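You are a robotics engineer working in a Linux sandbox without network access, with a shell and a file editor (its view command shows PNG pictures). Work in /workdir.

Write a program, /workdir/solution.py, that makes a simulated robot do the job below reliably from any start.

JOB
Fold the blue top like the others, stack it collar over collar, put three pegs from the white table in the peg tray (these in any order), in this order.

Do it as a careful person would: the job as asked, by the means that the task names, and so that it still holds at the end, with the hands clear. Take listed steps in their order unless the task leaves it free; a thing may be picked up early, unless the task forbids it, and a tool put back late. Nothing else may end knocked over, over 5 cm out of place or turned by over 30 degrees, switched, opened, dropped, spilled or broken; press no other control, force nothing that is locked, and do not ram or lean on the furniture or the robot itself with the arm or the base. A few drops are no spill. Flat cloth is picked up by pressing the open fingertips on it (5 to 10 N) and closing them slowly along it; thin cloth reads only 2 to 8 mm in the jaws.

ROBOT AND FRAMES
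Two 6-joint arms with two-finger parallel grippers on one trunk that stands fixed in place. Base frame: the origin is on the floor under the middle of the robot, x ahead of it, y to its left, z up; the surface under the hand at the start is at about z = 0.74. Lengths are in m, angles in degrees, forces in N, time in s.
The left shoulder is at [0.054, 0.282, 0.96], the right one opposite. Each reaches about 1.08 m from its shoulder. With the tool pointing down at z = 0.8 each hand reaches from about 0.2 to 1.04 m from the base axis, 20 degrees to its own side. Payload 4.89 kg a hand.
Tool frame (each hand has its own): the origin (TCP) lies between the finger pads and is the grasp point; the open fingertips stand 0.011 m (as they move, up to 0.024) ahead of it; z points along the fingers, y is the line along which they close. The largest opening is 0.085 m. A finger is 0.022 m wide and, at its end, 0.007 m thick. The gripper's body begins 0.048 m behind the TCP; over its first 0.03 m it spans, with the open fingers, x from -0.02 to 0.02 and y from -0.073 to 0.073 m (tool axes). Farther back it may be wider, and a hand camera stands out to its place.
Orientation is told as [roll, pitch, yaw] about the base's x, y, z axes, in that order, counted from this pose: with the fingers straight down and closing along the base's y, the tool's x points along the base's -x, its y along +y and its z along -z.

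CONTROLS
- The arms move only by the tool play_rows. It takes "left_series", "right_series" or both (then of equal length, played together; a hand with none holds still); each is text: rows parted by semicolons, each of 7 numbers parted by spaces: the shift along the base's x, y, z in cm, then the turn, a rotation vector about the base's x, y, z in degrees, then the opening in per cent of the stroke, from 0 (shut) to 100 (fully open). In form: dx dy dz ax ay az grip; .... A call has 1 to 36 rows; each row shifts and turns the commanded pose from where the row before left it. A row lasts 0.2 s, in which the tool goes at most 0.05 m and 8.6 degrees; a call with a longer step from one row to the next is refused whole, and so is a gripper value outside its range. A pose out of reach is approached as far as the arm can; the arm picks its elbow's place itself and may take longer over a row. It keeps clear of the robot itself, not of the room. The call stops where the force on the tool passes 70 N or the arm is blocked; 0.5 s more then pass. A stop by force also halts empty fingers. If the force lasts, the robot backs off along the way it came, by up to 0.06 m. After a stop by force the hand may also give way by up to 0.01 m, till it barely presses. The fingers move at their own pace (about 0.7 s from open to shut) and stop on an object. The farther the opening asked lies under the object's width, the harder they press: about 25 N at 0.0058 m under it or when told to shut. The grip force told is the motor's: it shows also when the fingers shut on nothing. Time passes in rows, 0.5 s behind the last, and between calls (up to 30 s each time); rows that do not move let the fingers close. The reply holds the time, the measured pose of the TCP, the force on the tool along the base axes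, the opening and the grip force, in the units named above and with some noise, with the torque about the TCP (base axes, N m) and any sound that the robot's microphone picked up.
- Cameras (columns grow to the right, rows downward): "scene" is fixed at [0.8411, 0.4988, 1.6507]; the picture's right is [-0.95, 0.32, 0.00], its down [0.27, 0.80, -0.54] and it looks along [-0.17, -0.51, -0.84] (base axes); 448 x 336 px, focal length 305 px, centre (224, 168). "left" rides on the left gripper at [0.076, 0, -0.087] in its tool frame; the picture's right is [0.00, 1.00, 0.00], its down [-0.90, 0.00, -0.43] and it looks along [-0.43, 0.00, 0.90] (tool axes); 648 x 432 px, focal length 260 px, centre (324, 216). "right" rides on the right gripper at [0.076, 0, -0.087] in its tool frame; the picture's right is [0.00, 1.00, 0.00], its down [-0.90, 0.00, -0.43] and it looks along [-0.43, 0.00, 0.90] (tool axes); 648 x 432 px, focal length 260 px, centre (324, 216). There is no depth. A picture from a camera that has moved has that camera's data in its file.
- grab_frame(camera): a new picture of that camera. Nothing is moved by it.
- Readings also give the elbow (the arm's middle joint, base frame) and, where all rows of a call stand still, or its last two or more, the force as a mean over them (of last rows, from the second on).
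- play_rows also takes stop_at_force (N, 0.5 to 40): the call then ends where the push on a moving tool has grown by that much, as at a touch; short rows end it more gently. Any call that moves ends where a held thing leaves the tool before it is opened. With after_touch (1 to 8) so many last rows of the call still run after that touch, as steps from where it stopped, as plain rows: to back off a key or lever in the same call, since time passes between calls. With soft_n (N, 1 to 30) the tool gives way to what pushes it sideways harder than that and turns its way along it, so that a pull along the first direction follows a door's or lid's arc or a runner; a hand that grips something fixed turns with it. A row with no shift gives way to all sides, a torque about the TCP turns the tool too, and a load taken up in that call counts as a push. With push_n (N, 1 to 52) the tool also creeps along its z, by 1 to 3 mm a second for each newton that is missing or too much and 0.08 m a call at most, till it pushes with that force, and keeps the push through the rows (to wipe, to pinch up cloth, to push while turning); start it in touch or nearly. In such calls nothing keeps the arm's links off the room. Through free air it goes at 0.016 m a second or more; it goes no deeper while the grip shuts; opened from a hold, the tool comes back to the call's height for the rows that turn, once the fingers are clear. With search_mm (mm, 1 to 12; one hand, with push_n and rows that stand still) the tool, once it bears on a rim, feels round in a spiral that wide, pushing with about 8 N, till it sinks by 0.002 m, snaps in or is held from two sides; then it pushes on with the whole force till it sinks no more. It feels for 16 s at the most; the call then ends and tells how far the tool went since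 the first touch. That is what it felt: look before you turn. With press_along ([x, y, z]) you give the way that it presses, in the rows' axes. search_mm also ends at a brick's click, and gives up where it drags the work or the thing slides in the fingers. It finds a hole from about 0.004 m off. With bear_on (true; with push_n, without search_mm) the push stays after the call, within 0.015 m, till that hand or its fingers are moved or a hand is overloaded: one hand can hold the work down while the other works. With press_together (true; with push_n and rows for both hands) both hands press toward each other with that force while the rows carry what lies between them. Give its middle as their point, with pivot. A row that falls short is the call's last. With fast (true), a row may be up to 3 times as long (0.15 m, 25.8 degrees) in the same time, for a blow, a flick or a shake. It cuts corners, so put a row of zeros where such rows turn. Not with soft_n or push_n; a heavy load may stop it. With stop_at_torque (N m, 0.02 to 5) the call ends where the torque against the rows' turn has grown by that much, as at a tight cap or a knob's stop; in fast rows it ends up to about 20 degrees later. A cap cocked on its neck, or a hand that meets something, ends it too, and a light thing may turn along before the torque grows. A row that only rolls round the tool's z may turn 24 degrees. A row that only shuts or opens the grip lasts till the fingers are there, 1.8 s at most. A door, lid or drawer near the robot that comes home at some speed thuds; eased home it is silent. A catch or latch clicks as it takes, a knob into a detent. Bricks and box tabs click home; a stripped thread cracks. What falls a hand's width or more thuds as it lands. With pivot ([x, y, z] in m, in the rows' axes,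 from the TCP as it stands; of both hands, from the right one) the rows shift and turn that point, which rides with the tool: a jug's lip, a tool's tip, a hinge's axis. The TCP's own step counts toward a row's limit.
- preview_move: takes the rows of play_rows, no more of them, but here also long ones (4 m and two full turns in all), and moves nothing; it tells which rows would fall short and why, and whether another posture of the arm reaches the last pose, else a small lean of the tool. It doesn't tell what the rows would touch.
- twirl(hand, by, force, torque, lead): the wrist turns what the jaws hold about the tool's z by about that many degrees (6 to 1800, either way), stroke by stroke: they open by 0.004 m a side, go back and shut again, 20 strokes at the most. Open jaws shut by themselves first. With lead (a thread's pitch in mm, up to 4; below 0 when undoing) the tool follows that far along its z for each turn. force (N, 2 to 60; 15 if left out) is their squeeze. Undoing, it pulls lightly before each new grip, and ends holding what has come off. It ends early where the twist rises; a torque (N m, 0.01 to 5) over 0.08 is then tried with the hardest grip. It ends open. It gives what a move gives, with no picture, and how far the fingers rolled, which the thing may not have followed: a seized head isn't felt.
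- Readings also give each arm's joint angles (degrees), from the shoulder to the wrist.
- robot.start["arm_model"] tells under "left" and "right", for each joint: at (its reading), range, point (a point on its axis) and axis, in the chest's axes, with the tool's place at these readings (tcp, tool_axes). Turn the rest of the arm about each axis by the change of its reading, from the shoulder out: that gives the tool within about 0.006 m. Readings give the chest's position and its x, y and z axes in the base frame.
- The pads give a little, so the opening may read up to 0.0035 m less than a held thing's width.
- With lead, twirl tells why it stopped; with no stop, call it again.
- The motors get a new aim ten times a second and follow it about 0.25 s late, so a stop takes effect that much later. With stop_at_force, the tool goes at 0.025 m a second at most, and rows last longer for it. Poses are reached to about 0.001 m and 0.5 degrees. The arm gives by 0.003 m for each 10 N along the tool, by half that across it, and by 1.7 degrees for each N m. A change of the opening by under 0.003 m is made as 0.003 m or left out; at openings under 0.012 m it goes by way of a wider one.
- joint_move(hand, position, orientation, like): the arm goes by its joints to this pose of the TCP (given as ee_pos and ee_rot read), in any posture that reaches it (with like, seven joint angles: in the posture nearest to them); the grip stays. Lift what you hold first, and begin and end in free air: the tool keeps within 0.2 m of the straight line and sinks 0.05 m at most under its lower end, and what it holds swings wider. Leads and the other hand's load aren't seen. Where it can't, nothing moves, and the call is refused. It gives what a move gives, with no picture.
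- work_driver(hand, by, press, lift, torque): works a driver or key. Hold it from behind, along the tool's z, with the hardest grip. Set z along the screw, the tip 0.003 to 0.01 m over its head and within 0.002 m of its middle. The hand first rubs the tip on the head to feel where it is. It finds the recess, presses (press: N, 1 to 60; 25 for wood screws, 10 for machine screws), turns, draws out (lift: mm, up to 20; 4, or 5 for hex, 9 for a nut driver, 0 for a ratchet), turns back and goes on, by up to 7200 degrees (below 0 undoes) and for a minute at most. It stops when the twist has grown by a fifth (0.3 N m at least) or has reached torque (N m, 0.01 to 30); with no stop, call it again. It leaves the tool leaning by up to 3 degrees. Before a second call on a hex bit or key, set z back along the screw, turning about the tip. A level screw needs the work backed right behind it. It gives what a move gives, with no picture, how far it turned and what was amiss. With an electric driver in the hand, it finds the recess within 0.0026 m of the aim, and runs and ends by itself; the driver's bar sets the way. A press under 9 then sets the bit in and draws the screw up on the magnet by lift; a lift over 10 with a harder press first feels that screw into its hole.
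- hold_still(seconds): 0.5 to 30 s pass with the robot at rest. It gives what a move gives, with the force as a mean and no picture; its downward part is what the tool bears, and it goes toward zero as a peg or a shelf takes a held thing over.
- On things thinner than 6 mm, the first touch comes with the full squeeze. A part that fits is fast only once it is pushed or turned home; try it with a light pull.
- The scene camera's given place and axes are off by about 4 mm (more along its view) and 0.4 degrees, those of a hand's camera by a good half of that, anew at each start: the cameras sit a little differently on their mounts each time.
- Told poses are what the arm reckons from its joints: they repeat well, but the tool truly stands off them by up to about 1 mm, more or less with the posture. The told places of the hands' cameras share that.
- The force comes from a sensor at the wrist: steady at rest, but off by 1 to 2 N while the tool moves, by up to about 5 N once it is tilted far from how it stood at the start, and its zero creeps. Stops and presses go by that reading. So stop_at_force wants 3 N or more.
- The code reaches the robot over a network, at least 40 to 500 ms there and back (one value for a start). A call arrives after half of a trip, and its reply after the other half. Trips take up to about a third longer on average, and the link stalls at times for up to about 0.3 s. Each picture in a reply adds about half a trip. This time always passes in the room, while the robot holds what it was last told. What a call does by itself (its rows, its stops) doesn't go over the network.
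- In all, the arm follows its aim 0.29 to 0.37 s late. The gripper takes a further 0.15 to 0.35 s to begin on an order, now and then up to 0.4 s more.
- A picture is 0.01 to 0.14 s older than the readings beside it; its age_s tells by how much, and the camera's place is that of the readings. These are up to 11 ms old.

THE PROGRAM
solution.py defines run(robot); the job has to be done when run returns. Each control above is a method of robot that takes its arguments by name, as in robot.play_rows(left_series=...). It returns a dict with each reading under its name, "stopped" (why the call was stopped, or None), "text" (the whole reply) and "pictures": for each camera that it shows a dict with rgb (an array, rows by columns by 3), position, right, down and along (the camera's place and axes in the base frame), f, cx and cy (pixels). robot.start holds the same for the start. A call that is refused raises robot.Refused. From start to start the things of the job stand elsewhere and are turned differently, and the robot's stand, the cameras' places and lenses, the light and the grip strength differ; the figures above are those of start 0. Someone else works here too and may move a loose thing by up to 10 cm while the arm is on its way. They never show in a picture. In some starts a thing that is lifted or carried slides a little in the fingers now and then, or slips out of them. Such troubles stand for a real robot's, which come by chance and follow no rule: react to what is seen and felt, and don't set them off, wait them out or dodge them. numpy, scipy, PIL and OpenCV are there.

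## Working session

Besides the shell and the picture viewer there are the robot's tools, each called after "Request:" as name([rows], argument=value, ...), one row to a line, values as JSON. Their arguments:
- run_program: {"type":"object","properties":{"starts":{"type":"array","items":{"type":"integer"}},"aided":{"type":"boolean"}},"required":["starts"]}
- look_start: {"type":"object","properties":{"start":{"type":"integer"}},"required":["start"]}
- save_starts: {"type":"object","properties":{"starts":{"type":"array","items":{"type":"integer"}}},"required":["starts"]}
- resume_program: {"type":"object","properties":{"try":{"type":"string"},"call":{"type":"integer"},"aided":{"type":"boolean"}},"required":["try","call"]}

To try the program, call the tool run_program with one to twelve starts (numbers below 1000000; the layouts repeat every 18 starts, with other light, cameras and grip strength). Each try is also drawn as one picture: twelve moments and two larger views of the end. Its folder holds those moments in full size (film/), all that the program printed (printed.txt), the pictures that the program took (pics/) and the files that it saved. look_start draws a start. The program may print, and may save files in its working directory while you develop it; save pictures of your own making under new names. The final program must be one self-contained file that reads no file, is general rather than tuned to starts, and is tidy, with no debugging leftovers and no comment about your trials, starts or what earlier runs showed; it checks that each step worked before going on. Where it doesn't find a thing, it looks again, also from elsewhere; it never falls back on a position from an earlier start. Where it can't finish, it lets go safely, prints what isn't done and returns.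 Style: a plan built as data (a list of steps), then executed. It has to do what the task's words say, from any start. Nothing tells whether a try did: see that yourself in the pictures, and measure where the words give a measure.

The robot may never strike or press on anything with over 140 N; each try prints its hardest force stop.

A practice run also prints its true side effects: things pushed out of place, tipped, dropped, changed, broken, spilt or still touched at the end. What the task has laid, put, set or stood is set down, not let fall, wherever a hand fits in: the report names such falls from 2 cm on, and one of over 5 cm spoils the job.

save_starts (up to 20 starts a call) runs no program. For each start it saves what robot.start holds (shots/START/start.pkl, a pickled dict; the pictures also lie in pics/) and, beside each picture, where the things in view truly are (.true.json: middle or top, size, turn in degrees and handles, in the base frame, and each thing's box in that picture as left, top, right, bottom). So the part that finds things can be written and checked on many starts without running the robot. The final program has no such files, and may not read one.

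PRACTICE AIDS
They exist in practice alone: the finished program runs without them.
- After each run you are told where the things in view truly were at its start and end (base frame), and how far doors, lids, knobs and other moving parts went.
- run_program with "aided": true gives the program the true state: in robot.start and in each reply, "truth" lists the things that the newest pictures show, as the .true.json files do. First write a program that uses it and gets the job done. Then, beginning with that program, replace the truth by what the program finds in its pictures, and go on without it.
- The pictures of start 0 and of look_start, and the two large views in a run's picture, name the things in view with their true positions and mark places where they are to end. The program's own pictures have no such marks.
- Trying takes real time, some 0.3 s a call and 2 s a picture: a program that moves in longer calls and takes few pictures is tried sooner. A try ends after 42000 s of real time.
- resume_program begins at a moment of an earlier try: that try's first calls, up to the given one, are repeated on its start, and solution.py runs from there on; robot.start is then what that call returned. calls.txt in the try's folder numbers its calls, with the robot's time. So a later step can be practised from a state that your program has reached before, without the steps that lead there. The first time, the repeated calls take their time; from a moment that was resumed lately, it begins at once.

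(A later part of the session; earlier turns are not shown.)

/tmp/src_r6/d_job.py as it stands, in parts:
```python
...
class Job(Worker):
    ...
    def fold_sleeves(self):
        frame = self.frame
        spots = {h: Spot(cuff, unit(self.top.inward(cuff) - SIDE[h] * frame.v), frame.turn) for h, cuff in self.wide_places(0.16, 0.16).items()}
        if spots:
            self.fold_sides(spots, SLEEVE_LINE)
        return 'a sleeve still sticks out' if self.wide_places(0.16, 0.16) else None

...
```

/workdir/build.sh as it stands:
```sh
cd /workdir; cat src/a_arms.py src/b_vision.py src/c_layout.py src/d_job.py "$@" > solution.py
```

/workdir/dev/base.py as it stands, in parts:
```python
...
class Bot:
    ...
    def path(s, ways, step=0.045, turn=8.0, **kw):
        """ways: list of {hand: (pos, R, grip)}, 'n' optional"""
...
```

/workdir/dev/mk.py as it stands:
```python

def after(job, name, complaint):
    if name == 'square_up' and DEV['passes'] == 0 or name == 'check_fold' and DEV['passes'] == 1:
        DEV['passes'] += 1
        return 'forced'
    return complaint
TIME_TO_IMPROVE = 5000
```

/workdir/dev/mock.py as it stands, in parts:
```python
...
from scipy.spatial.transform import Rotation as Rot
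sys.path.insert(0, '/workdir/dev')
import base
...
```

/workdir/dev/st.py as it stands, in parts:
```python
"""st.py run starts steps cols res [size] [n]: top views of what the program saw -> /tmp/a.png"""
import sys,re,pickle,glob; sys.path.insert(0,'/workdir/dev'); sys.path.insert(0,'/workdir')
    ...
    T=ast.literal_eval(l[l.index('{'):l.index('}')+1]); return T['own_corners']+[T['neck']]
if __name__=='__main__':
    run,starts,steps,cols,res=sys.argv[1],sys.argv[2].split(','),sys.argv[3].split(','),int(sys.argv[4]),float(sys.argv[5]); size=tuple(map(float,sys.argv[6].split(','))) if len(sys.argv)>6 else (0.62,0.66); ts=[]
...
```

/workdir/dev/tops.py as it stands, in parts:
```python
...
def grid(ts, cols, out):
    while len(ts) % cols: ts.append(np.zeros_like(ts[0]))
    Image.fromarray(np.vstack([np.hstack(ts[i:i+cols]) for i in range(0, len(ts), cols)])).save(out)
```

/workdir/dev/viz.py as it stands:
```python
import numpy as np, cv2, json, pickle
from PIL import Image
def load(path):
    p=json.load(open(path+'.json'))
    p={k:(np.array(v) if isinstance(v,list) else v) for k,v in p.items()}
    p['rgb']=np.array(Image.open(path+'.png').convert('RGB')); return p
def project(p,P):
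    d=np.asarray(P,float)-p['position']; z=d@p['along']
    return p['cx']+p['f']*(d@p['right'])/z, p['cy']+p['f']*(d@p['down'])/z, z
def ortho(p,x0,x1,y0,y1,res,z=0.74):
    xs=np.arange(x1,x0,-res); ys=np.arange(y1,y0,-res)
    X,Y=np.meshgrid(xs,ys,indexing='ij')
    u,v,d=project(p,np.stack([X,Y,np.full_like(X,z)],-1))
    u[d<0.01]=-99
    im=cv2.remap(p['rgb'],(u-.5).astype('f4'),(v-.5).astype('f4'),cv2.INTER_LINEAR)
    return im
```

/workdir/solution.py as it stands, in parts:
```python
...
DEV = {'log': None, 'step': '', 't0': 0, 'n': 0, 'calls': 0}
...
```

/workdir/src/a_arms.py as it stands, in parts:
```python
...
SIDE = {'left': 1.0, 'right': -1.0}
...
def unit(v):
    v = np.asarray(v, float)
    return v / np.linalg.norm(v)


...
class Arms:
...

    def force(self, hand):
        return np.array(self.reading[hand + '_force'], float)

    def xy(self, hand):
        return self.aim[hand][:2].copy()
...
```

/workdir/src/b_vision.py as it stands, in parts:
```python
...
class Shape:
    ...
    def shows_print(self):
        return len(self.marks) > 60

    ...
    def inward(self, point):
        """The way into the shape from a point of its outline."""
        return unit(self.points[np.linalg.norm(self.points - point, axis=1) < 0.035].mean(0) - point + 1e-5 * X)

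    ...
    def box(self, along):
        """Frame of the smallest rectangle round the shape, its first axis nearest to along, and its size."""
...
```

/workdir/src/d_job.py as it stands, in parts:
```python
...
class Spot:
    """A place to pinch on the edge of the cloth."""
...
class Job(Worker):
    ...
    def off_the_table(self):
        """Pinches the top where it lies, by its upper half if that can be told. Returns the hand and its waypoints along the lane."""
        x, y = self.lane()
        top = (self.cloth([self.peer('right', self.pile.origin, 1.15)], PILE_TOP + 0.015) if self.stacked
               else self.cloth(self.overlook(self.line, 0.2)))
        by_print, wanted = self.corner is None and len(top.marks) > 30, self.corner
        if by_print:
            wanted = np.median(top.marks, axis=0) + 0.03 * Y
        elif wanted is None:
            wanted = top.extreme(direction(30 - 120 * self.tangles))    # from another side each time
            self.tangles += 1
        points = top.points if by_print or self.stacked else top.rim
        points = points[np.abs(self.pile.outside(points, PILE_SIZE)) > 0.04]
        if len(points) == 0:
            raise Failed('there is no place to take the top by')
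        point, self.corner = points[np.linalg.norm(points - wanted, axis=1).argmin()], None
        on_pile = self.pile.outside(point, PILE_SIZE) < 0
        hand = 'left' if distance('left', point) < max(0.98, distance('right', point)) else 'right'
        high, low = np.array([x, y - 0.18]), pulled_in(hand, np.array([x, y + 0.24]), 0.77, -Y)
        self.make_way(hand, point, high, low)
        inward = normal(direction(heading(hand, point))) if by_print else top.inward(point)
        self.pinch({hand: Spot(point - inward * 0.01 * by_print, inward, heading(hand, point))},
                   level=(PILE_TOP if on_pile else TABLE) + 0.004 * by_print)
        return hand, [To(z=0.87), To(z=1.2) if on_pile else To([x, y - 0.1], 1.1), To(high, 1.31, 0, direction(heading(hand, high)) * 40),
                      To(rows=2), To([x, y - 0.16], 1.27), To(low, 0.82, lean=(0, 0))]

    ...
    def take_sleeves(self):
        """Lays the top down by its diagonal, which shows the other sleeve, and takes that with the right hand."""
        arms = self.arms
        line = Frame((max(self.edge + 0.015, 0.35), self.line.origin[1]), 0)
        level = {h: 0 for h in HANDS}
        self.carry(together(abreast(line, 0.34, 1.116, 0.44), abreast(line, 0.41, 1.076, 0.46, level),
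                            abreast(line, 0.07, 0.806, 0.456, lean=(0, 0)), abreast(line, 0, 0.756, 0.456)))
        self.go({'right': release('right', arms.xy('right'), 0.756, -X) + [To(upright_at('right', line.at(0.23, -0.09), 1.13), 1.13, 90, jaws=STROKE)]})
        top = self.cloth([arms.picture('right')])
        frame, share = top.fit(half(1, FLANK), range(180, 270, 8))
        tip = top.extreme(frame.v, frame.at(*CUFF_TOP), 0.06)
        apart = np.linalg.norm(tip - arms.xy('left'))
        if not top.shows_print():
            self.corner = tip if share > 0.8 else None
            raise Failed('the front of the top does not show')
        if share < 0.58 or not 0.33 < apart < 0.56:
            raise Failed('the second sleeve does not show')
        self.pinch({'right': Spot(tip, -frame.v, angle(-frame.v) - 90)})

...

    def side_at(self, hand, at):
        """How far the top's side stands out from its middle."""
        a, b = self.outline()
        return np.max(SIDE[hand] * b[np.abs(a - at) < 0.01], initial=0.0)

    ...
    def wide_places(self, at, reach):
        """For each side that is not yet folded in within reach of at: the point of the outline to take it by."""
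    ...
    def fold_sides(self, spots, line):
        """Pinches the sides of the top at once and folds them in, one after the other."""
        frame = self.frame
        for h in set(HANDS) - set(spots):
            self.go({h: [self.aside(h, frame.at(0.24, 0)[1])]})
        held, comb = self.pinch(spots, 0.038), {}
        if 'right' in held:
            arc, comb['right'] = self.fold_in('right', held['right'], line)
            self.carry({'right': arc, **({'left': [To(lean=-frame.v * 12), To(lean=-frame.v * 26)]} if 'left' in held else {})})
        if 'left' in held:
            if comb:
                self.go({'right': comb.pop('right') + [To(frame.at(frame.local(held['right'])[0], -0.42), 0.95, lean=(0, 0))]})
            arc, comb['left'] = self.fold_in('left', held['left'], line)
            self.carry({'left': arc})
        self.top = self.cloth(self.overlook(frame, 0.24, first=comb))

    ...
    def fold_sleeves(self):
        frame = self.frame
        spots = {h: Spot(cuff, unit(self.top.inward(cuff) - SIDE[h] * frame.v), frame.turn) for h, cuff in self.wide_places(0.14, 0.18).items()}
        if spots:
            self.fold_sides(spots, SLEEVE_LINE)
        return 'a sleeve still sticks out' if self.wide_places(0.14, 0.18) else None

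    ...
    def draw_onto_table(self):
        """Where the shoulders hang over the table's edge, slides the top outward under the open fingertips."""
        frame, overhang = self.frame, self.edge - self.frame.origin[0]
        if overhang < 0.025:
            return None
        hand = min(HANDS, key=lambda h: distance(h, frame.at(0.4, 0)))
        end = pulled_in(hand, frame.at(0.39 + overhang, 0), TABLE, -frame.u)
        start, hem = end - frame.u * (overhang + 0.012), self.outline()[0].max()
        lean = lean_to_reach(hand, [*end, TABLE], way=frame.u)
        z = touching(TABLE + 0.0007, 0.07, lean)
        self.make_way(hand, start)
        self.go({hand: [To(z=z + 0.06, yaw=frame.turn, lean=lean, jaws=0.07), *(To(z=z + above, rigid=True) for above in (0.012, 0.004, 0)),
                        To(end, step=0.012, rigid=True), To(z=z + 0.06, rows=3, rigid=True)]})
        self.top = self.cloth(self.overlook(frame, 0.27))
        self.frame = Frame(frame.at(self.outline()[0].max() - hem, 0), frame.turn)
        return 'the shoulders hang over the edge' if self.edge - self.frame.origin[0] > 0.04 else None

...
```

```bash
cd /workdir; python3 - <<'EOF'
def sub(path, old, new):
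    s=open(path).read(); assert s.count(old)==1,(path,old,s.count(old)); open(path,'w').write(s.replace(old,new))
D='src/d_job.py'
sub(D,"""        frame = self.frame
        spots = {h: Spot(cuff, unit(self.top.inward(cuff) - SIDE[h] * frame.v), frame.turn) for h, cuff in self.wide_places(0.14, 0.18).items()}
""","""        frame = self.frame
        cuffs = self.wide_places(0.16 - self.overhang() / 2, 0.16)     # shoulders that hang over the edge follow less readily
        spots = {h: Spot(cuff, unit(self.top.inward(cuff) - SIDE[h] * frame.v), frame.turn) for h, cuff in cuffs.items()}
""")
sub(D,"if self.wide_places(0.14, 0.18) else None","if self.wide_places(0.16, 0.16) else None")
sub(D,"len(top.marks) > 30","top.shows_print()")
sub(D,"""    def side_at(self, hand, at):""",'''    def overhang(self):
        """How far the top's collar end hangs over the table's near edge."""
        return max(0.0, self.edge - self.frame.origin[0])

    def side_at(self, hand, at):''')
sub(D,"frame, overhang = self.frame, self.edge - self.frame.origin[0]","frame, overhang = self.frame, self.overhang()")
sub(D,"if self.edge - self.frame.origin[0] > 0.04 else None","if self.overhang() > 0.04 else None")
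EOF
sh build.sh dev/harness.py dev/fake.py dev/mk.py; sed -n '40,60p' dev/m2.py; (time python3 dev/m2.py 1 5 11 14 17) 2>&1 | cut -c1-200 | tail -40; for i in 1 5 11 14 17; do ls /tmp/mk/*$i* 2>/dev/null; done
```

```text
for i in map(int,sys.argv[1:]):
    os.makedirs(f'/tmp/mk/{i}',exist_ok=True); os.chdir(f'/tmp/mk/{i}')
    m=M2(i); import builtins; keep=builtins.print
    import mock; mock.print=lambda *a: keep('   ',S.DEV['step'],*a); print=mock.print
    S.run(m); txt=open('log.txt').read().splitlines(); keep(i,'t',round(m.s['t']),'pics',S.DEV['n'])
    for l in txt:
        if l.startswith(('FAILED','LAYOUT')) or (l.startswith('DONE') and not l.split(None,2)[2].startswith(('None','(['))): keep('  ',l)
    if 'Trace' in '\n'.join(txt): t='\n'.join(txt); keep(t[t.index('Trace'):][:1500])
Beginning the top anew: forced.
Beginning the top anew: forced.
1 t 682 pics 83
   LAYOUT 1 [] edge [0.35, 0.74] pile ([0.72, -0.38], -21.0) tray ([0.45, -0.461], 56.5) place ([0.39, -0.02], 0.0) line ([0.38, 0.0], 0.0) spot None
Beginning the top anew: forced.
Beginning the top anew: forced.
5 t 682 pics 86
   LAYOUT 5 [] edge [0.55, 0.84] pile ([0.948, -0.205], 2.0) tray ([0.752, -0.551], 62.2) place ([0.56, 0.115], 0.0) line ([0.58, 0.122], 0.0) spot None
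Beginning the top anew: forced.
Beginning the top anew: forced.
11 t 706 pics 87
   LAYOUT 11 [] edge [0.6, 0.79] pile ([0.887, -0.299], 1.0) tray ([0.74, -0.529], -50.4) place ([0.6, 0.101], -5.0) line ([0.63, 0.028], 0.0) spot None
Beginning the top anew: forced.
Beginning the top anew: forced.
14 t 727 pics 92
   LAYOUT 14 [] edge [0.65, 0.84] pile ([0.973, -0.248], 8.0) tray ([0.739, -0.497], -74.0) place ([0.59, 0.082], 0.0) line ([0.68, 0.094], 0.0) spot None
Beginning the top anew: forced.
Beginning the top anew: forced.
17 t 691 pics 86
   LAYOUT 17 [] edge [0.55, 0.84] pile ([0.95, -0.195], -10.1) tray ([0.74, -0.513], 14.7) place ([0.57, 0.195], -10.0) line ([0.58, 0.15], 0.0) spot None

real	2m20.571s
user	2m24.362s
sys	0m3.759s
/tmp/mk/log1.txt
/tmp/mk/log109.txt
/tmp/mk/log127.txt
/tmp/mk/log145.txt
/tmp/mk/log163.txt
/tmp/mk/log181.txt
/tmp/mk/log19.txt
/tmp/mk/log199.txt
/tmp/mk/log91.txt

/tmp/mk/1:
log.txt

/tmp/mk/10:
log.txt

/tmp/mk/11:
log.txt

/tmp/mk/12:
log.txt

/tmp/mk/13:
log.txt

/tmp/mk/14:
log.txt

/tmp/mk/15:
log.txt

/tmp/mk/16:
log.txt

/tmp/mk/17:
log.txt
/tmp/mk/log145.txt
/tmp/mk/log55.txt

/tmp/mk/15:
log.txt

/tmp/mk/5:
log.txt
log.txt
/tmp/mk/log145.txt

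/tmp/mk/14:
log.txt
log.txt
```

```bash
cd /workdir; sh build.sh; rm -rf /tmp/src_f1; cp -r src /tmp/src_f1; python3 - <<'EOF'
import ast,re
s=open('solution.py').read(); t=ast.parse(s)
names=[n.name for n in ast.walk(t) if isinstance(n,(ast.FunctionDef,ast.ClassDef))]+[x.id for n in t.body if isinstance(n,ast.Assign) for tt in n.targets for x in ast.walk(tt) if isinstance(x,ast.Name)]
print([n for n in set(names) if len(re.findall(r'\b%s\b'%n,s))<2], len(s.splitlines()), max(map(len,s.splitlines())))
print(re.findall(r'\.force\(|truth|open\(|DEV|K\[',s))
EOF
sed -n 1,75p src/b_vision.py
```

```text
['force', 'run'] 1487 152
[]


# ---------------------------------------------------------------- seeing

class Frame:
    """A place and a turn on the table: u is its first axis, v lies to the left of it."""

    def __init__(self, origin, turn):
        self.origin, self.turn = np.asarray(origin, float), turn
        self.u = direction(turn)
        self.v = normal(self.u)

    def at(self, a, b):
        return self.origin + np.multiply.outer(a, self.u) + np.multiply.outer(b, self.v)

    def local(self, points):
        return (np.asarray(points) - self.origin) @ np.array([self.u, self.v]).T

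    def outside(self, points, size):
        """Distance of points from a rectangle of this size round the origin, negative within."""
        beyond = np.abs(self.local(points)) - np.asarray(size) / 2
        return np.linalg.norm(np.maximum(beyond, 0), axis=-1) + np.minimum(beyond.max(-1), 0)


def rectangle(size):
    """Closed anticlockwise outline."""
    return np.array([(1, -1), (1, 1), (-1, 1), (-1, -1), (1, -1)]) * np.asarray(size) / 2


def along_outline(corners, spacing=0.008):
    """Evenly spread points of an outline, and the way to the left at each."""
    ends = np.asarray(corners, float)
    parts = [np.linspace(a, b, max(2, int(np.linalg.norm(b - a) / spacing)), endpoint=False) for a, b in zip(ends, ends[1:])]
    points = np.vstack(parts)
    return points, np.array([unit(normal(d)) for d in np.gradient(points, axis=0)])


CELL = 0.002
GRID = np.stack(np.meshgrid(np.arange(0.1, 1.45, CELL), np.arange(-1.0, 1.4, CELL), indexing='ij'), -1).astype('f4')

# Half of the open gripper as a hand's camera sees it, in focal lengths from the picture's centre.
GRIPPER = np.array([(-2.0, 1.2), (-1.25, 0.66), (-0.96, 0.44), (-0.68, 0.42), (-0.49, 0.16), (-0.42, 0.125),
                    (-0.305, 0.14), (-0.305, 0.29), (-0.41, 0.52), (-0.42, 0.66)])


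def sample(image, points):
    """Values of an image on GRID at points of the table."""
    cells = np.moveaxis((np.asarray(points) - GRID[0, 0]) / CELL, -1, 0)
    return ndimage.map_coordinates(image, cells, order=1, mode='nearest')


def unhidden(picture):
    """Pixels of a hand's picture that its gripper leaves free."""
    outline = np.vstack([GRIPPER, GRIPPER[::-1] * [-1, 1]])
    if not picture.get('jaws_open', True):
        outline = cv2.convexHull(outline.astype('f4'))[:, 0]
    outline = outline * picture['f'] + [picture['cx'], picture['cy']]
    return cv2.fillPoly(np.ones(picture['rgb'].shape[:2], 'f4'), [outline.astype('i4')], 0)


def top_view(picture, z):
    """The white-balanced picture laid on the level plane at height z, and where it is in view."""
    axes = np.array([picture['right'], picture['down'], picture['along']])
    rays = GRID @ axes[:, :2].T.astype('f4') + (axes @ ([0, 0, z] - np.asarray(picture['position']))).astype('f4')
    pixels = picture['f'] * rays[..., :2] / np.maximum(rays[..., 2:], 1e-3) + [picture['cx'] - 0.5, picture['cy'] - 0.5]
    pixels = pixels.astype('f4')
    rgb = cv2.GaussianBlur(picture['rgb'].astype('f4'), (0, 0), 0.7)
    some = rgb[::4, ::4].reshape(-1, 3)
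    order = np.argsort(some.sum(1))
    white = np.median(some[order[int(0.6 * len(order)):int(0.9 * len(order))]], axis=0)
    seen = cv2.remap(unhidden(picture), pixels, None, cv2.INTER_LINEAR) > 0.99
    return cv2.remap(rgb / white, pixels, None, cv2.INTER_LINEAR), seen


def excess(a, b):
```

```bash
cd /workdir; python3 - <<'EOF'
p='src/a_arms.py'; s=open(p).read()
old="""    def force(self, hand):
        return np.array(self.reading[hand + '_force'], float)

"""
assert old in s; open(p,'w').write(s.replace(old,''))
EOF
grep -n "\.force(" dev/*.py | head -3; sh build.sh; rm -rf /tmp/src_f1; cp -r src /tmp/src_f1; python3 -c "import solution; print(len(solution.PLAN))"; tail -5 solution.py; md5sum solution.py
```

```text
19
        else:
            given_up = given_up or failed
    for name, complaint in open_points.items():
        if complaint:
            print('Not done: %s (%s)' % (name, complaint))
49661fbe00c54e118f1578da3f18510c  solution.py
```

Request:
run_program(starts=[369,370,371,372,373,374,375,376,377,378,379,380])

```text
start 369: the program ran to its end; ended at 408 s after 168 calls; force stops 0; side effects: none; picture: runs/020_start369/film.png
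truly, at the start (base frame, m): blue pyjama top middle [0.712, 0.567, 0.771], its own corners (two of the hem, then the upper outer ends) [[0.661, 0.462, 0.746], [0.754, 0.557, 0.746], [0.722, 0.56, 0.75], [0.623, 0.524, 0.745]], the middle of its top edge [0.725, 0.634, 0.748], 21% lying open; peg middle [0.705, 0.059, 0.748], turned 73.0 degrees; pot top [0.609, -0.334, 0.744], turned -36.0 degrees; peg middle [0.564, 0.212, 0.748], turned 22.0 degrees; peg middle [0.457, 0.118, 0.748], turned -88.0 degrees; folded pyjama top middle [0.57, -0.097, 0.771], turned -95.0 degrees; folded pyjama top middle [0.567, -0.109, 0.75], turned -97.0 degrees; wash basket middle [0.712, 0.566, 0.767], turned 1.0 degrees; peg tray middle [0.609, -0.334, 0.76], turned -36.0 degrees
truly, at the end (base frame, m): blue pyjama top middle [0.562, -0.1, 0.795], its own corners (two of the hem, then the upper outer ends) [[0.662, -0.098, 0.797], [0.673, -0.142, 0.804], [0.552, -0.125, 0.786], [0.552, -0.062, 0.786]], the middle of its top edge [0.668, -0.128, 0.804], 27% lying open; peg middle [0.628, -0.354, 0.752], turned -37.0 degrees; pot top [0.609, -0.334, 0.744], turned -36.0 degrees; peg middle [0.792, -0.127, 0.748], turned 22.0 degrees; peg middle [0.774, -0.181, 0.748], turned 71.0 degrees; peg tray middle [0.609, -0.334, 0.76], turned -36.0 degrees; folded pyjama top middle [0.57, -0.097, 0.771], turned -95.0 degrees; folded pyjama top middle [0.567, -0.109, 0.75], turned -97.0 degrees
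Not done: put the pegs in the tray (only 1 pegs were found)

start 370: the program ran to its end; ended at 347 s after 132 calls; force stops 0; side effects: none; picture: runs/020_start370/film.png
truly, at the start (base frame, m): blue pyjama top middle [0.546, 0.681, 0.771], its own corners (two of the hem, then the upper outer ends) [[0.54, 0.564, 0.746], [0.588, 0.688, 0.746], [0.558, 0.678, 0.75], [0.481, 0.606, 0.745]], the middle of its top edge [0.531, 0.747, 0.748], 21% lying open; peg middle [0.464, -0.298, 0.748], turned -100.0 degrees; pot top [0.333, -0.184, 0.744], turned -94.0 degrees; peg middle [0.302, 0.211, 0.748], turned 176.0 degrees; peg middle [0.339, 0.018, 0.748], turned -69.0 degrees; folded pyjama top middle [0.588, 0.047, 0.771], turned -107.0 degrees; folded pyjama top middle [0.584, 0.039, 0.75], turned -110.0 degrees; wash basket middle [0.546, 0.68, 0.767], turned 24.0 degrees; peg tray middle [0.333, -0.184, 0.76], turned -94.0 degrees
truly, at the end (base frame, m): blue pyjama top middle [0.571, 0.055, 0.796], its own corners (two of the hem, then the upper outer ends) [[0.688, 0.027, 0.798], [0.673, 0.011, 0.798], [0.54, 0.042, 0.786], [0.56, 0.078, 0.792]], the middle of its top edge [0.674, 0.024, 0.802], 26% lying open; peg middle [0.332, -0.215, 0.752], turned 84.0 degrees; pot top [0.333, -0.184, 0.744], turned -94.0 degrees; peg middle [0.332, -0.154, 0.752], turned -96.0 degrees; peg middle [0.331, -0.183, 0.752], turned -95.0 degrees; peg tray middle [0.333, -0.184, 0.76], turned -94.0 degrees; folded pyjama top middle [0.588, 0.047, 0.771], turned -107.0 degrees; folded pyjama top middle [0.584, 0.039, 0.75], turned -110.0 degrees

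start 371: the program ran to its end; ended at 405 s after 166 calls; force stops 0; side effects: none; picture: runs/020_start371/film.png
truly, at the start (base frame, m): blue pyjama top middle [0.814, 0.394, 0.771], its own corners (two of the hem, then the upper outer ends) [[0.741, 0.303, 0.746], [0.853, 0.376, 0.746], [0.823, 0.385, 0.75], [0.718, 0.372, 0.745]], the middle of its top edge [0.841, 0.457, 0.748], 21% lying open; peg middle [0.908, -0.103, 0.748], turned 92.0 degrees; pot top [0.74, -0.529, 0.744], turned -50.0 degrees; peg middle [0.703, -0.193, 0.748], turned -171.0 degrees; peg middle [0.765, -0.001, 0.748], turned -163.0 degrees; wash basket middle [0.814, 0.394, 0.767], turned -12.0 degrees
truly, at the end (base frame, m): blue pyjama top middle [0.873, -0.286, 0.796], its own corners (two of the hem, then the upper outer ends) [[0.993, -0.273, 0.804], [0.981, -0.312, 0.819], [0.86, -0.289, 0.799], [0.83, -0.319, 0.804]], the middle of its top edge [0.967, -0.3, 0.812], 26% lying open; peg middle [0.741, -0.529, 0.752], turned 129.0 degrees; pot top [0.741, -0.529, 0.744], turned -50.0 degrees; peg middle [0.765, -0.55, 0.752], turned -47.0 degrees; peg middle [0.723, -0.505, 0.752], turned 132.0 degrees

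start 372: the program ran to its end; ended at 347 s after 141 calls; force stops 0; side effects: none; picture: runs/020_start372/film.png
truly, at the start (base frame, m): blue pyjama top middle [0.615, 0.742, 0.771], its own corners (two of the hem, then the upper outer ends) [[0.529, 0.663, 0.746], [0.651, 0.717, 0.746], [0.622, 0.731, 0.75], [0.516, 0.735, 0.745]], the middle of its top edge [0.652, 0.799, 0.748], 22% lying open; peg middle [0.502, 0.231, 0.748], turned 109.0 degrees; pot top [0.454, -0.046, 0.744], turned -122.0 degrees; peg middle [0.489, -0.172, 0.748], turned 99.0 degrees; peg middle [0.47, 0.118, 0.748], turned 168.0 degrees; peg tray middle [0.454, -0.046, 0.76], turned -122.0 degrees; folded pyjama top middle [0.718, -0.057, 0.771], turned -103.0 degrees; folded pyjama top middle [0.714, -0.069, 0.75], turned -105.0 degrees; wash basket middle [0.615, 0.741, 0.767], turned -21.0 degrees
truly, at the end (base frame, m): blue pyjama top middle [0.696, -0.05, 0.799], its own corners (two of the hem, then the upper outer ends) [[0.822, -0.05, 0.797], [0.814, -0.092, 0.792], [0.632, -0.092, 0.808], [0.656, -0.028, 0.798]], the middle of its top edge [0.803, -0.05, 0.809], 25% lying open; peg middle [0.467, -0.024, 0.752], turned 59.0 degrees; pot top [0.455, -0.046, 0.744], turned -122.0 degrees; peg middle [0.451, -0.05, 0.752], turned 60.0 degrees; peg middle [0.436, -0.07, 0.752], turned 55.0 degrees; peg tray middle [0.455, -0.046, 0.76], turned -122.0 degrees

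start 373: the program ran to its end; ended at 759 s after 261 calls; force stops 0; side effects: none; picture: runs/020_start373/film.png
truly, at the start (base frame, m): blue pyjama top middle [0.669, 0.686, 0.771], its own corners (two of the hem, then the upper outer ends) [[0.658, 0.57, 0.746], [0.712, 0.692, 0.746], [0.681, 0.684, 0.75], [0.601, 0.614, 0.745]], the middle of its top edge [0.657, 0.754, 0.748], 21% lying open; peg middle [0.43, 0.381, 0.748], turned 39.0 degrees; pot top [0.521, -0.231, 0.744], turned -65.0 degrees; peg middle [0.666, 0.375, 0.748], turned 20.0 degrees; peg middle [0.582, 0.387, 0.748], turned 20.0 degrees; folded pyjama top middle [0.692, 0.007, 0.771], turned -107.0 degrees; folded pyjama top middle [0.687, -0.002, 0.75], turned -109.0 degrees; peg tray middle [0.521, -0.231, 0.76], turned -65.0 degrees; wash basket middle [0.669, 0.686, 0.767], turned 22.0 degrees
truly, at the end (base frame, m): blue pyjama top middle [0.679, 0.011, 0.795], its own corners (two of the hem, then the upper outer ends) [[0.788, -0.007, 0.803], [0.769, -0.068, 0.803], [0.636, -0.043, 0.79], [0.661, 0.029, 0.791]], the middle of its top edge [0.779, -0.021, 0.806], 28% lying open; peg middle [0.515, -0.235, 0.752], turned 113.0 degrees; pot top [0.522, -0.232, 0.744], turned -65.0 degrees; peg middle [0.506, -0.206, 0.752], turned -69.0 degrees; peg middle [0.532, -0.261, 0.752], turned 113.0 degrees; peg tray middle [0.522, -0.232, 0.76], turned -65.0 degrees
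Beginning the top anew: the folded top is rumpled.
Beginning the top anew: the folded top is rumpled.

start 374: the program ran to its end; ended at 430 s after 149 calls; force stops 0; side effects: none; picture: runs/020_start374/film.png
truly, at the start (base frame, m): blue pyjama top middle [0.98, 0.384, 0.771], its own corners (two of the hem, then the upper outer ends) [[0.901, 0.298, 0.746], [1.017, 0.363, 0.746], [0.988, 0.375, 0.75], [0.882, 0.368, 0.745]], the middle of its top edge [1.011, 0.445, 0.748], 21% lying open; peg middle [0.713, -0.041, 0.748], turned 119.0 degrees; pot top [0.739, -0.497, 0.744], turned -74.0 degrees; peg middle [0.872, -0.043, 0.748], turned -69.0 degrees; peg middle [0.717, -0.367, 0.748], turned 134.0 degrees; peg tray middle [0.739, -0.497, 0.76], turned -74.0 degrees; folded pyjama top middle [0.972, -0.248, 0.771], turned -82.0 degrees; folded pyjama top middle [0.975, -0.251, 0.75], turned -85.0 degrees; wash basket middle [0.979, 0.384, 0.767], turned -15.0 degrees
truly, at the end (base frame, m): blue pyjama top middle [0.965, -0.254, 0.797], its own corners (two of the hem, then the upper outer ends) [[1.059, -0.226, 0.801], [1.045, -0.254, 0.805], [0.962, -0.223, 0.806], [0.949, -0.279, 0.788]], the middle of its top edge [1.077, -0.241, 0.784], 25% lying open; peg middle [0.734, -0.496, 0.752], turned 104.0 degrees; pot top [0.739, -0.497, 0.744], turned -74.0 degrees; peg middle [0.728, -0.467, 0.752], turned -79.0 degrees; peg middle [0.744, -0.525, 0.752], turned 104.0 degrees

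start 375: the program ran to its end; ended at 317 s after 117 calls; force stops 0; side effects: none; picture: runs/020_start375/film.png
truly, at the start (base frame, m): blue pyjama top middle [0.522, 0.878, 0.771], its own corners (two of the hem, then the upper outer ends) [[0.485, 0.767, 0.746], [0.565, 0.874, 0.746], [0.533, 0.873, 0.75], [0.439, 0.824, 0.745]], the middle of its top edge [0.526, 0.947, 0.748], 21% lying open; peg middle [0.405, 0.022, 0.748], turned 1.0 degrees; pot top [0.446, -0.194, 0.744], turned -43.0 degrees; peg middle [0.361, 0.331, 0.748], turned -151.0 degrees; peg middle [0.452, 0.214, 0.748], turned -159.0 degrees; folded pyjama top middle [0.626, 0.034, 0.771], turned -91.0 degrees; folded pyjama top middle [0.623, 0.024, 0.75], turned -93.0 degrees; peg tray middle [0.446, -0.194, 0.76], turned -43.0 degrees; wash basket middle [0.522, 0.878, 0.767], turned 8.0 degrees
truly, at the end (base frame, m): blue pyjama top middle [0.605, 0.015, 0.798], its own corners (two of the hem, then the upper outer ends) [[0.724, 0.025, 0.805], [0.715, 0.005, 0.808], [0.564, -0.04, 0.802], [0.546, 0.1, 0.817]], the middle of its top edge [0.712, 0.024, 0.809], 23% lying open; peg middle [0.472, -0.217, 0.752], turned 135.0 degrees; pot top [0.446, -0.194, 0.744], turned -43.0 degrees; peg middle [0.423, -0.182, 0.752], turned -44.0 degrees; peg middle [0.449, -0.197, 0.752], turned -41.0 degrees; peg tray middle [0.446, -0.194, 0.76], turned -43.0 degrees

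start 376: the program ran to its end; ended at 530 s after 185 calls; force stops 0; side effects: none; picture: runs/020_start376/film.png
truly, at the start (base frame, m): blue pyjama top middle [0.612, 0.435, 0.771], its own corners (two of the hem, then the upper outer ends) [[0.577, 0.324, 0.746], [0.655, 0.432, 0.746], [0.623, 0.43, 0.75], [0.53, 0.379, 0.745]], the middle of its top edge [0.615, 0.503, 0.748], 21% lying open; peg middle [0.618, -0.074, 0.748], turned -71.0 degrees; pot top [0.782, -0.466, 0.744], turned 14.0 degrees; peg middle [0.482, -0.07, 0.748], turned -141.0 degrees; peg middle [0.501, -0.29, 0.748], turned -12.0 degrees; wash basket middle [0.612, 0.435, 0.767], turned 9.0 degrees; folded pyjama top middle [0.744, -0.254, 0.771], turned -83.0 degrees; folded pyjama top middle [0.747, -0.258, 0.75], turned -85.0 degrees
truly, at the end (base frame, m): blue pyjama top middle [0.729, -0.25, 0.796], its own corners (two of the hem, then the upper outer ends) [[0.843, -0.236, 0.797], [0.845, -0.253, 0.8], [0.703, -0.242, 0.794], [0.696, -0.2, 0.791]], the middle of its top edge [0.841, -0.261, 0.805], 26% lying open; peg middle [0.757, -0.47, 0.752], turned -164.0 degrees; pot top [0.783, -0.466, 0.744], turned 14.0 degrees; peg middle [0.815, -0.453, 0.752], turned -167.0 degrees; peg middle [0.784, -0.457, 0.752], turned -166.0 degrees; wash basket middle [0.614, 0.434, 0.767], turned 10.0 degrees; folded pyjama top middle [0.745, -0.254, 0.771], turned -83.0 degrees; folded pyjama top middle [0.747, -0.257, 0.75], turned -85.0 degrees
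Beginning the top anew: the collar does not show in the middle.

start 377: the program ran to its end; ended at 875 s after 260 calls; force stops 0; side effects: none; picture: runs/020_start377/film.png
truly, at the start (base frame, m): blue pyjama top middle [0.833, 0.54, 0.771], its own corners (two of the hem, then the upper outer ends) [[0.794, 0.43, 0.746], [0.876, 0.535, 0.746], [0.844, 0.534, 0.75], [0.749, 0.487, 0.745]], the middle of its top edge [0.838, 0.608, 0.748], 21% lying open; peg middle [0.728, 0.061, 0.748], turned -14.0 degrees; pot top [0.74, -0.513, 0.744], turned -165.0 degrees; peg middle [0.652, -0.237, 0.748], turned 137.0 degrees; peg middle [0.732, -0.098, 0.748], turned 104.0 degrees; folded pyjama top middle [0.95, -0.195, 0.771], turned -100.0 degrees
truly, at the end (base frame, m): blue pyjama top middle [0.669, 0.184, 0.746], its own corners (two of the hem, then the upper outer ends) [[0.682, 0.248, 0.747], [0.577, 0.442, 0.745], [0.918, 0.281, 0.748], [0.54, -0.043, 0.744]], the middle of its top edge [0.807, 0.029, 0.742], 75% lying open; peg middle [0.716, -0.517, 0.752], turned 13.0 degrees; pot top [0.744, -0.51, 0.744], turned -164.0 degrees; peg middle [0.779, -0.492, 0.752], turned -164.0 degrees; peg middle [0.746, -0.509, 0.752], turned 16.0 degrees
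Beginning the top anew: the top lies 0.031 m off the edges of the pile.
Beginning the top anew: the second sleeve does not show.
Beginning the top anew: the second sleeve does not show.
Beginning the top anew: the second sleeve does not show.
Beginning the top anew: the front of the top does not show.
Beginning the top anew: the front of the top does not show.
Beginning the top anew: the front of the top does not show.
Not done: take both sleeves (the front of the top does not show)
Not done: lay the top face down (not begun)
Not done: lay the top out flat (not begun)
Not done: fold the sides in (not begun)
Not done: fold the sleeves in (not begun)
Not done: tuck in the bulges (not begun)
Not done: draw the shoulders onto the table (not begun)
Not done: fold the top in half (not begun)
Not done: check that it is folded like the others (not begun)
Not done: stack it on the pile (not begun)
Not done: square it up with the pile (not begun)

start 378: the program ran to its end; ended at 904 s after 293 calls; force stops 0; side effects: pj top on the floor; picture: runs/020_start378/film.png
truly, at the start (base frame, m): blue pyjama top middle [0.898, 0.334, 0.771], its own corners (two of the hem, then the upper outer ends) [[0.822, 0.246, 0.746], [0.936, 0.314, 0.746], [0.906, 0.325, 0.75], [0.801, 0.316, 0.745]], the middle of its top edge [0.928, 0.396, 0.748], 22% lying open; peg middle [0.658, -0.399, 0.748], turned -128.0 degrees; pot top [0.789, -0.216, 0.744], turned 38.0 degrees; peg middle [0.926, -0.133, 0.748], turned -178.0 degrees; peg middle [0.768, -0.041, 0.748], turned -19.0 degrees; peg tray middle [0.789, -0.216, 0.76], turned 38.0 degrees; wash basket middle [0.898, 0.334, 0.767], turned -14.0 degrees
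truly, at the end (base frame, m): blue pyjama top middle [0.608, -0.116, 0.026], its own corners (two of the hem, then the upper outer ends) [[0.581, -0.264, 0.002], [0.619, 0.001, 0.002], [0.648, -0.197, 0.008], [0.597, -0.269, 0.006]], the middle of its top edge [0.663, -0.131, 0.022], 19% lying open; peg middle [0.807, -0.198, 0.752], turned -142.0 degrees; pot top [0.786, -0.214, 0.744], turned 38.0 degrees; peg middle [0.761, -0.234, 0.752], turned 35.0 degrees; peg middle [0.785, -0.217, 0.753], turned -52.0 degrees
Beginning the top anew: the folded top measures 0.216 by 0.220 m.
Beginning the top anew: the front of the top does not show.
Beginning the top anew: the front of the top does not show.
Beginning the top anew: the front of the top does not show.
Beginning the top anew: the front of the top does not show.
Beginning the top anew: the front of the top does not show.
Beginning the top anew: the front of the top does not show.
Not done: take both sleeves (the front of the top does not show)
Not done: lay the top face down (not begun)
Not done: lay the top out flat (not begun)
Not done: fold the sides in (not begun)
Not done: fold the sleeves in (not begun)
Not done: tuck in the bulges (not begun)
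Not done: draw the shoulders onto the table (not begun)
Not done: fold the top in half (not begun)
Not done: check that it is folded like the others (not begun)
Not done: stack it on the pile (not begun)
Not done: square it up with the pile (not begun)

start 379: the program ran to its end; ended at 331 s after 123 calls; force stops 0; side effects: none; picture: runs/020_start379/film.png
truly, at the start (base frame, m): blue pyjama top middle [0.548, 0.42, 0.771], its own corners (two of the hem, then the upper outer ends) [[0.503, 0.312, 0.746], [0.591, 0.413, 0.746], [0.559, 0.414, 0.75], [0.461, 0.372, 0.745]], the middle of its top edge [0.557, 0.488, 0.748], 21% lying open; peg middle [0.732, -0.132, 0.748], turned 78.0 degrees; pot top [0.45, -0.461, 0.744], turned 56.0 degrees; peg middle [0.518, -0.043, 0.748], turned -86.0 degrees; peg middle [0.459, -0.184, 0.748], turned -156.0 degrees; wash basket middle [0.548, 0.42, 0.767], turned 4.0 degrees; folded pyjama top middle [0.72, -0.38, 0.771], turned -111.0 degrees; folded pyjama top middle [0.715, -0.385, 0.75], turned -113.0 degrees; peg tray middle [0.45, -0.461, 0.76], turned 56.0 degrees
truly, at the end (base frame, m): blue pyjama top middle [0.706, -0.376, 0.796], its own corners (two of the hem, then the upper outer ends) [[0.808, -0.403, 0.795], [0.806, -0.448, 0.798], [0.725, -0.342, 0.791], [0.688, -0.364, 0.789]], the middle of its top edge [0.808, -0.412, 0.805], 25% lying open; peg middle [0.472, -0.43, 0.752], turned -126.0 degrees; pot top [0.451, -0.459, 0.744], turned 56.0 degrees; peg middle [0.432, -0.475, 0.752], turned -121.0 degrees; peg middle [0.453, -0.453, 0.752], turned 57.0 degrees; wash basket middle [0.548, 0.42, 0.767], turned 4.0 degrees; peg tray middle [0.451, -0.459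, 0.76], turned 56.0 degrees; folded pyjama top middle [0.72, -0.38, 0.771], turned -111.0 degrees; folded pyjama top middle [0.715, -0.385, 0.75], turned -113.0 degrees

start 380: the program ran to its end; ended at 347 s after 132 calls; force stops 0; side effects: none; picture: runs/020_start380/film.png
truly, at the start (base frame, m): blue pyjama top middle [0.521, 0.725, 0.771], its own corners (two of the hem, then the upper outer ends) [[0.494, 0.612, 0.746], [0.565, 0.725, 0.746], [0.533, 0.721, 0.75], [0.444, 0.664, 0.745]], the middle of its top edge [0.519, 0.794, 0.748], 22% lying open; peg middle [0.259, -0.065, 0.748], turned 15.0 degrees; pot top [0.54, -0.272, 0.744], turned 23.0 degrees; peg middle [0.279, 0.137, 0.748], turned -161.0 degrees; peg middle [0.394, 0.375, 0.748], turned 95.0 degrees; folded pyjama top middle [0.553, 0.031, 0.771], turned -85.0 degrees; folded pyjama top middle [0.555, 0.026, 0.75], turned -87.0 degrees; wash basket middle [0.522, 0.725, 0.767], turned 13.0 degrees; peg tray middle [0.54, -0.272, 0.76], turned 23.0 degrees
truly, at the end (base frame, m): blue pyjama top middle [0.534, 0.026, 0.796], its own corners (two of the hem, then the upper outer ends) [[0.65, 0.054, 0.802], [0.619, 0.039, 0.807], [0.545, 0.025, 0.802], [0.514, 0.017, 0.789]], the middle of its top edge [0.631, 0.052, 0.811], 24% lying open; peg middle [0.515, -0.275, 0.752], turned 25.0 degrees; pot top [0.539, -0.271, 0.744], turned 24.0 degrees; peg middle [0.534, -0.265, 0.752], turned -156.0 degrees; peg middle [0.564, -0.258, 0.752], turned 23.0 degrees; peg tray middle [0.539, -0.271, 0.76], turned 24.0 degrees; folded pyjama top middle [0.553, 0.031, 0.771], turned -85.0 degrees
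```

```bash
cd /workdir; ls runs/020_start378/pics | head -8; ls runs/020_start378/pics | wc -l; cat runs/020_start378/pics/$(ls runs/020_start378/pics | grep json | sed -n 5p); echo; grep -c grab runs/020_start378/calls.txt; cat dev/tops.py | head -30
```

```text
000_left.json
000_left.png
000_right.json
000_right.png
000_scene.json
000_scene.png
002_left.json
002_left.png
178
{"position": [0.3449, -0.2494, 1.3604], "right": [0.0018, 1.0, 0.0004], "down": [0.9029, -0.0018, 0.4299], "along": [0.4299, -0.0003, -0.9029], "f": 260.1, "cx": 324.0, "cy": 216.0, "age_s": 0.048}
86
import sys, glob
sys.path.insert(0, 'dev')
from viz import *
def looks(run, zmin=1.0):
    out = []
    for f in sorted(glob.glob(f'runs/{run}/pics/*.json')):
        j = json.load(open(f))
        if 'scene' in f or '000_' in f: continue
        if j['position'][2] > zmin and j['along'][2] < -0.7: out.append(f[:-5])
    return out
def tile(f, box=(0.33, 0.9, -0.33, 0.36), res=0.0018, z=0.745):
    im = ortho(load(f), *box, res, z)
    for x in np.arange(np.ceil(box[0]*10)/10, box[1], 0.1):
        for y in np.arange(np.ceil(box[2]*10)/10, box[3], 0.1):
            cv2.circle(im, (int((box[3]-y)/res), int((box[1]-x)/res)), 1, (255, 0, 0), -1)
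    cv2.putText(im, f.split('/')[1][4:] + '/' + f.split('/')[-1], (3, 14), 0, 0.5, (255, 0, 0), 1)
    return im
def grid(ts, cols, out):
    while len(ts) % cols: ts.append(np.zeros_like(ts[0]))
    Image.fromarray(np.vstack([np.hstack(ts[i:i+cols]) for i in range(0, len(ts), cols)])).save(out)
```

```bash
cd /workdir; cat > dev/pv.py <<'EOF'
"""pv.py run first last cols res [x0,x1,y0,y1]: top views of the pictures of a plain run -> /tmp/a.png"""
import sys,glob,json; sys.path.insert(0,'/workdir/dev'); sys.path.insert(0,'/workdir')
from tops import *
def pics(run):
    T={int(l.split()[0]):float(l.split()[1]) for l in open(f'runs/{run}/calls.txt') if l.split() and l.split()[0].isdigit()}
    out=[]
    for f in sorted(glob.glob(f'runs/{run}/pics/*.json')):
        n=int(f.split('/')[-1][:3])
        if n and 'true' not in f: out.append((n,T.get(n,0),f[:-5]))
    return out
def top(f,box,res,z=0.745):
    p=load(f); t=ortho(p,*box,res,z).astype('f4'); t=t*200/np.percentile(p['rgb'].reshape(-1,3),75,axis=0)
    return np.ascontiguousarray(np.clip(t,0,255).astype('u1'))
if __name__=='__main__':
    run,a,b,cols,res=sys.argv[1],float(sys.argv[2]),float(sys.argv[3]),int(sys.argv[4]),float(sys.argv[5]); box=tuple(map(float,sys.argv[6].split(',')))
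    P=[p for p in pics(run) if a<=p[1]<=b]; ts=[]; i=0
    while i<len(P):
        n,t,f=P[i]; im=top(f,box,res); tag=f'{t:.0f} {f.split("_")[-1][0]}'
        if i+1<len(P) and P[i+1][0]==n+1:
            y=(load(f)['position'][1]+load(P[i+1][2])['position'][1])/2; w=int(np.clip((box[3]-y)/res,0,im.shape[1]))
            im[:,w:]=top(P[i+1][2],box,res)[:,w:]; i+=1; tag+='r'
        i+=1
        for x in np.arange(np.ceil(box[0]*10)/10, box[1], 0.1):
            for y in np.arange(np.ceil(box[2]*10)/10, box[3], 0.1): cv2.circle(im,(int((box[3]-y)/res),int((box[1]-x)/res)),1,(255,0,0),-1)
        cv2.putText(im,tag,(3,12),0,0.45,(255,0,0),1); ts.append(im)
    grid(ts,cols,'/tmp/a.png')
EOF
python3 dev/pv.py 020_start378 255 900 8 0.0042 0.45,1.2,-0.6,0.4; cp /tmp/a.png /tmp/a1.png; python3 dev/pv.py 020_start377 235 830 8 0.0042 0.45,1.2,-0.42,0.58
```

```text
(no output)
```

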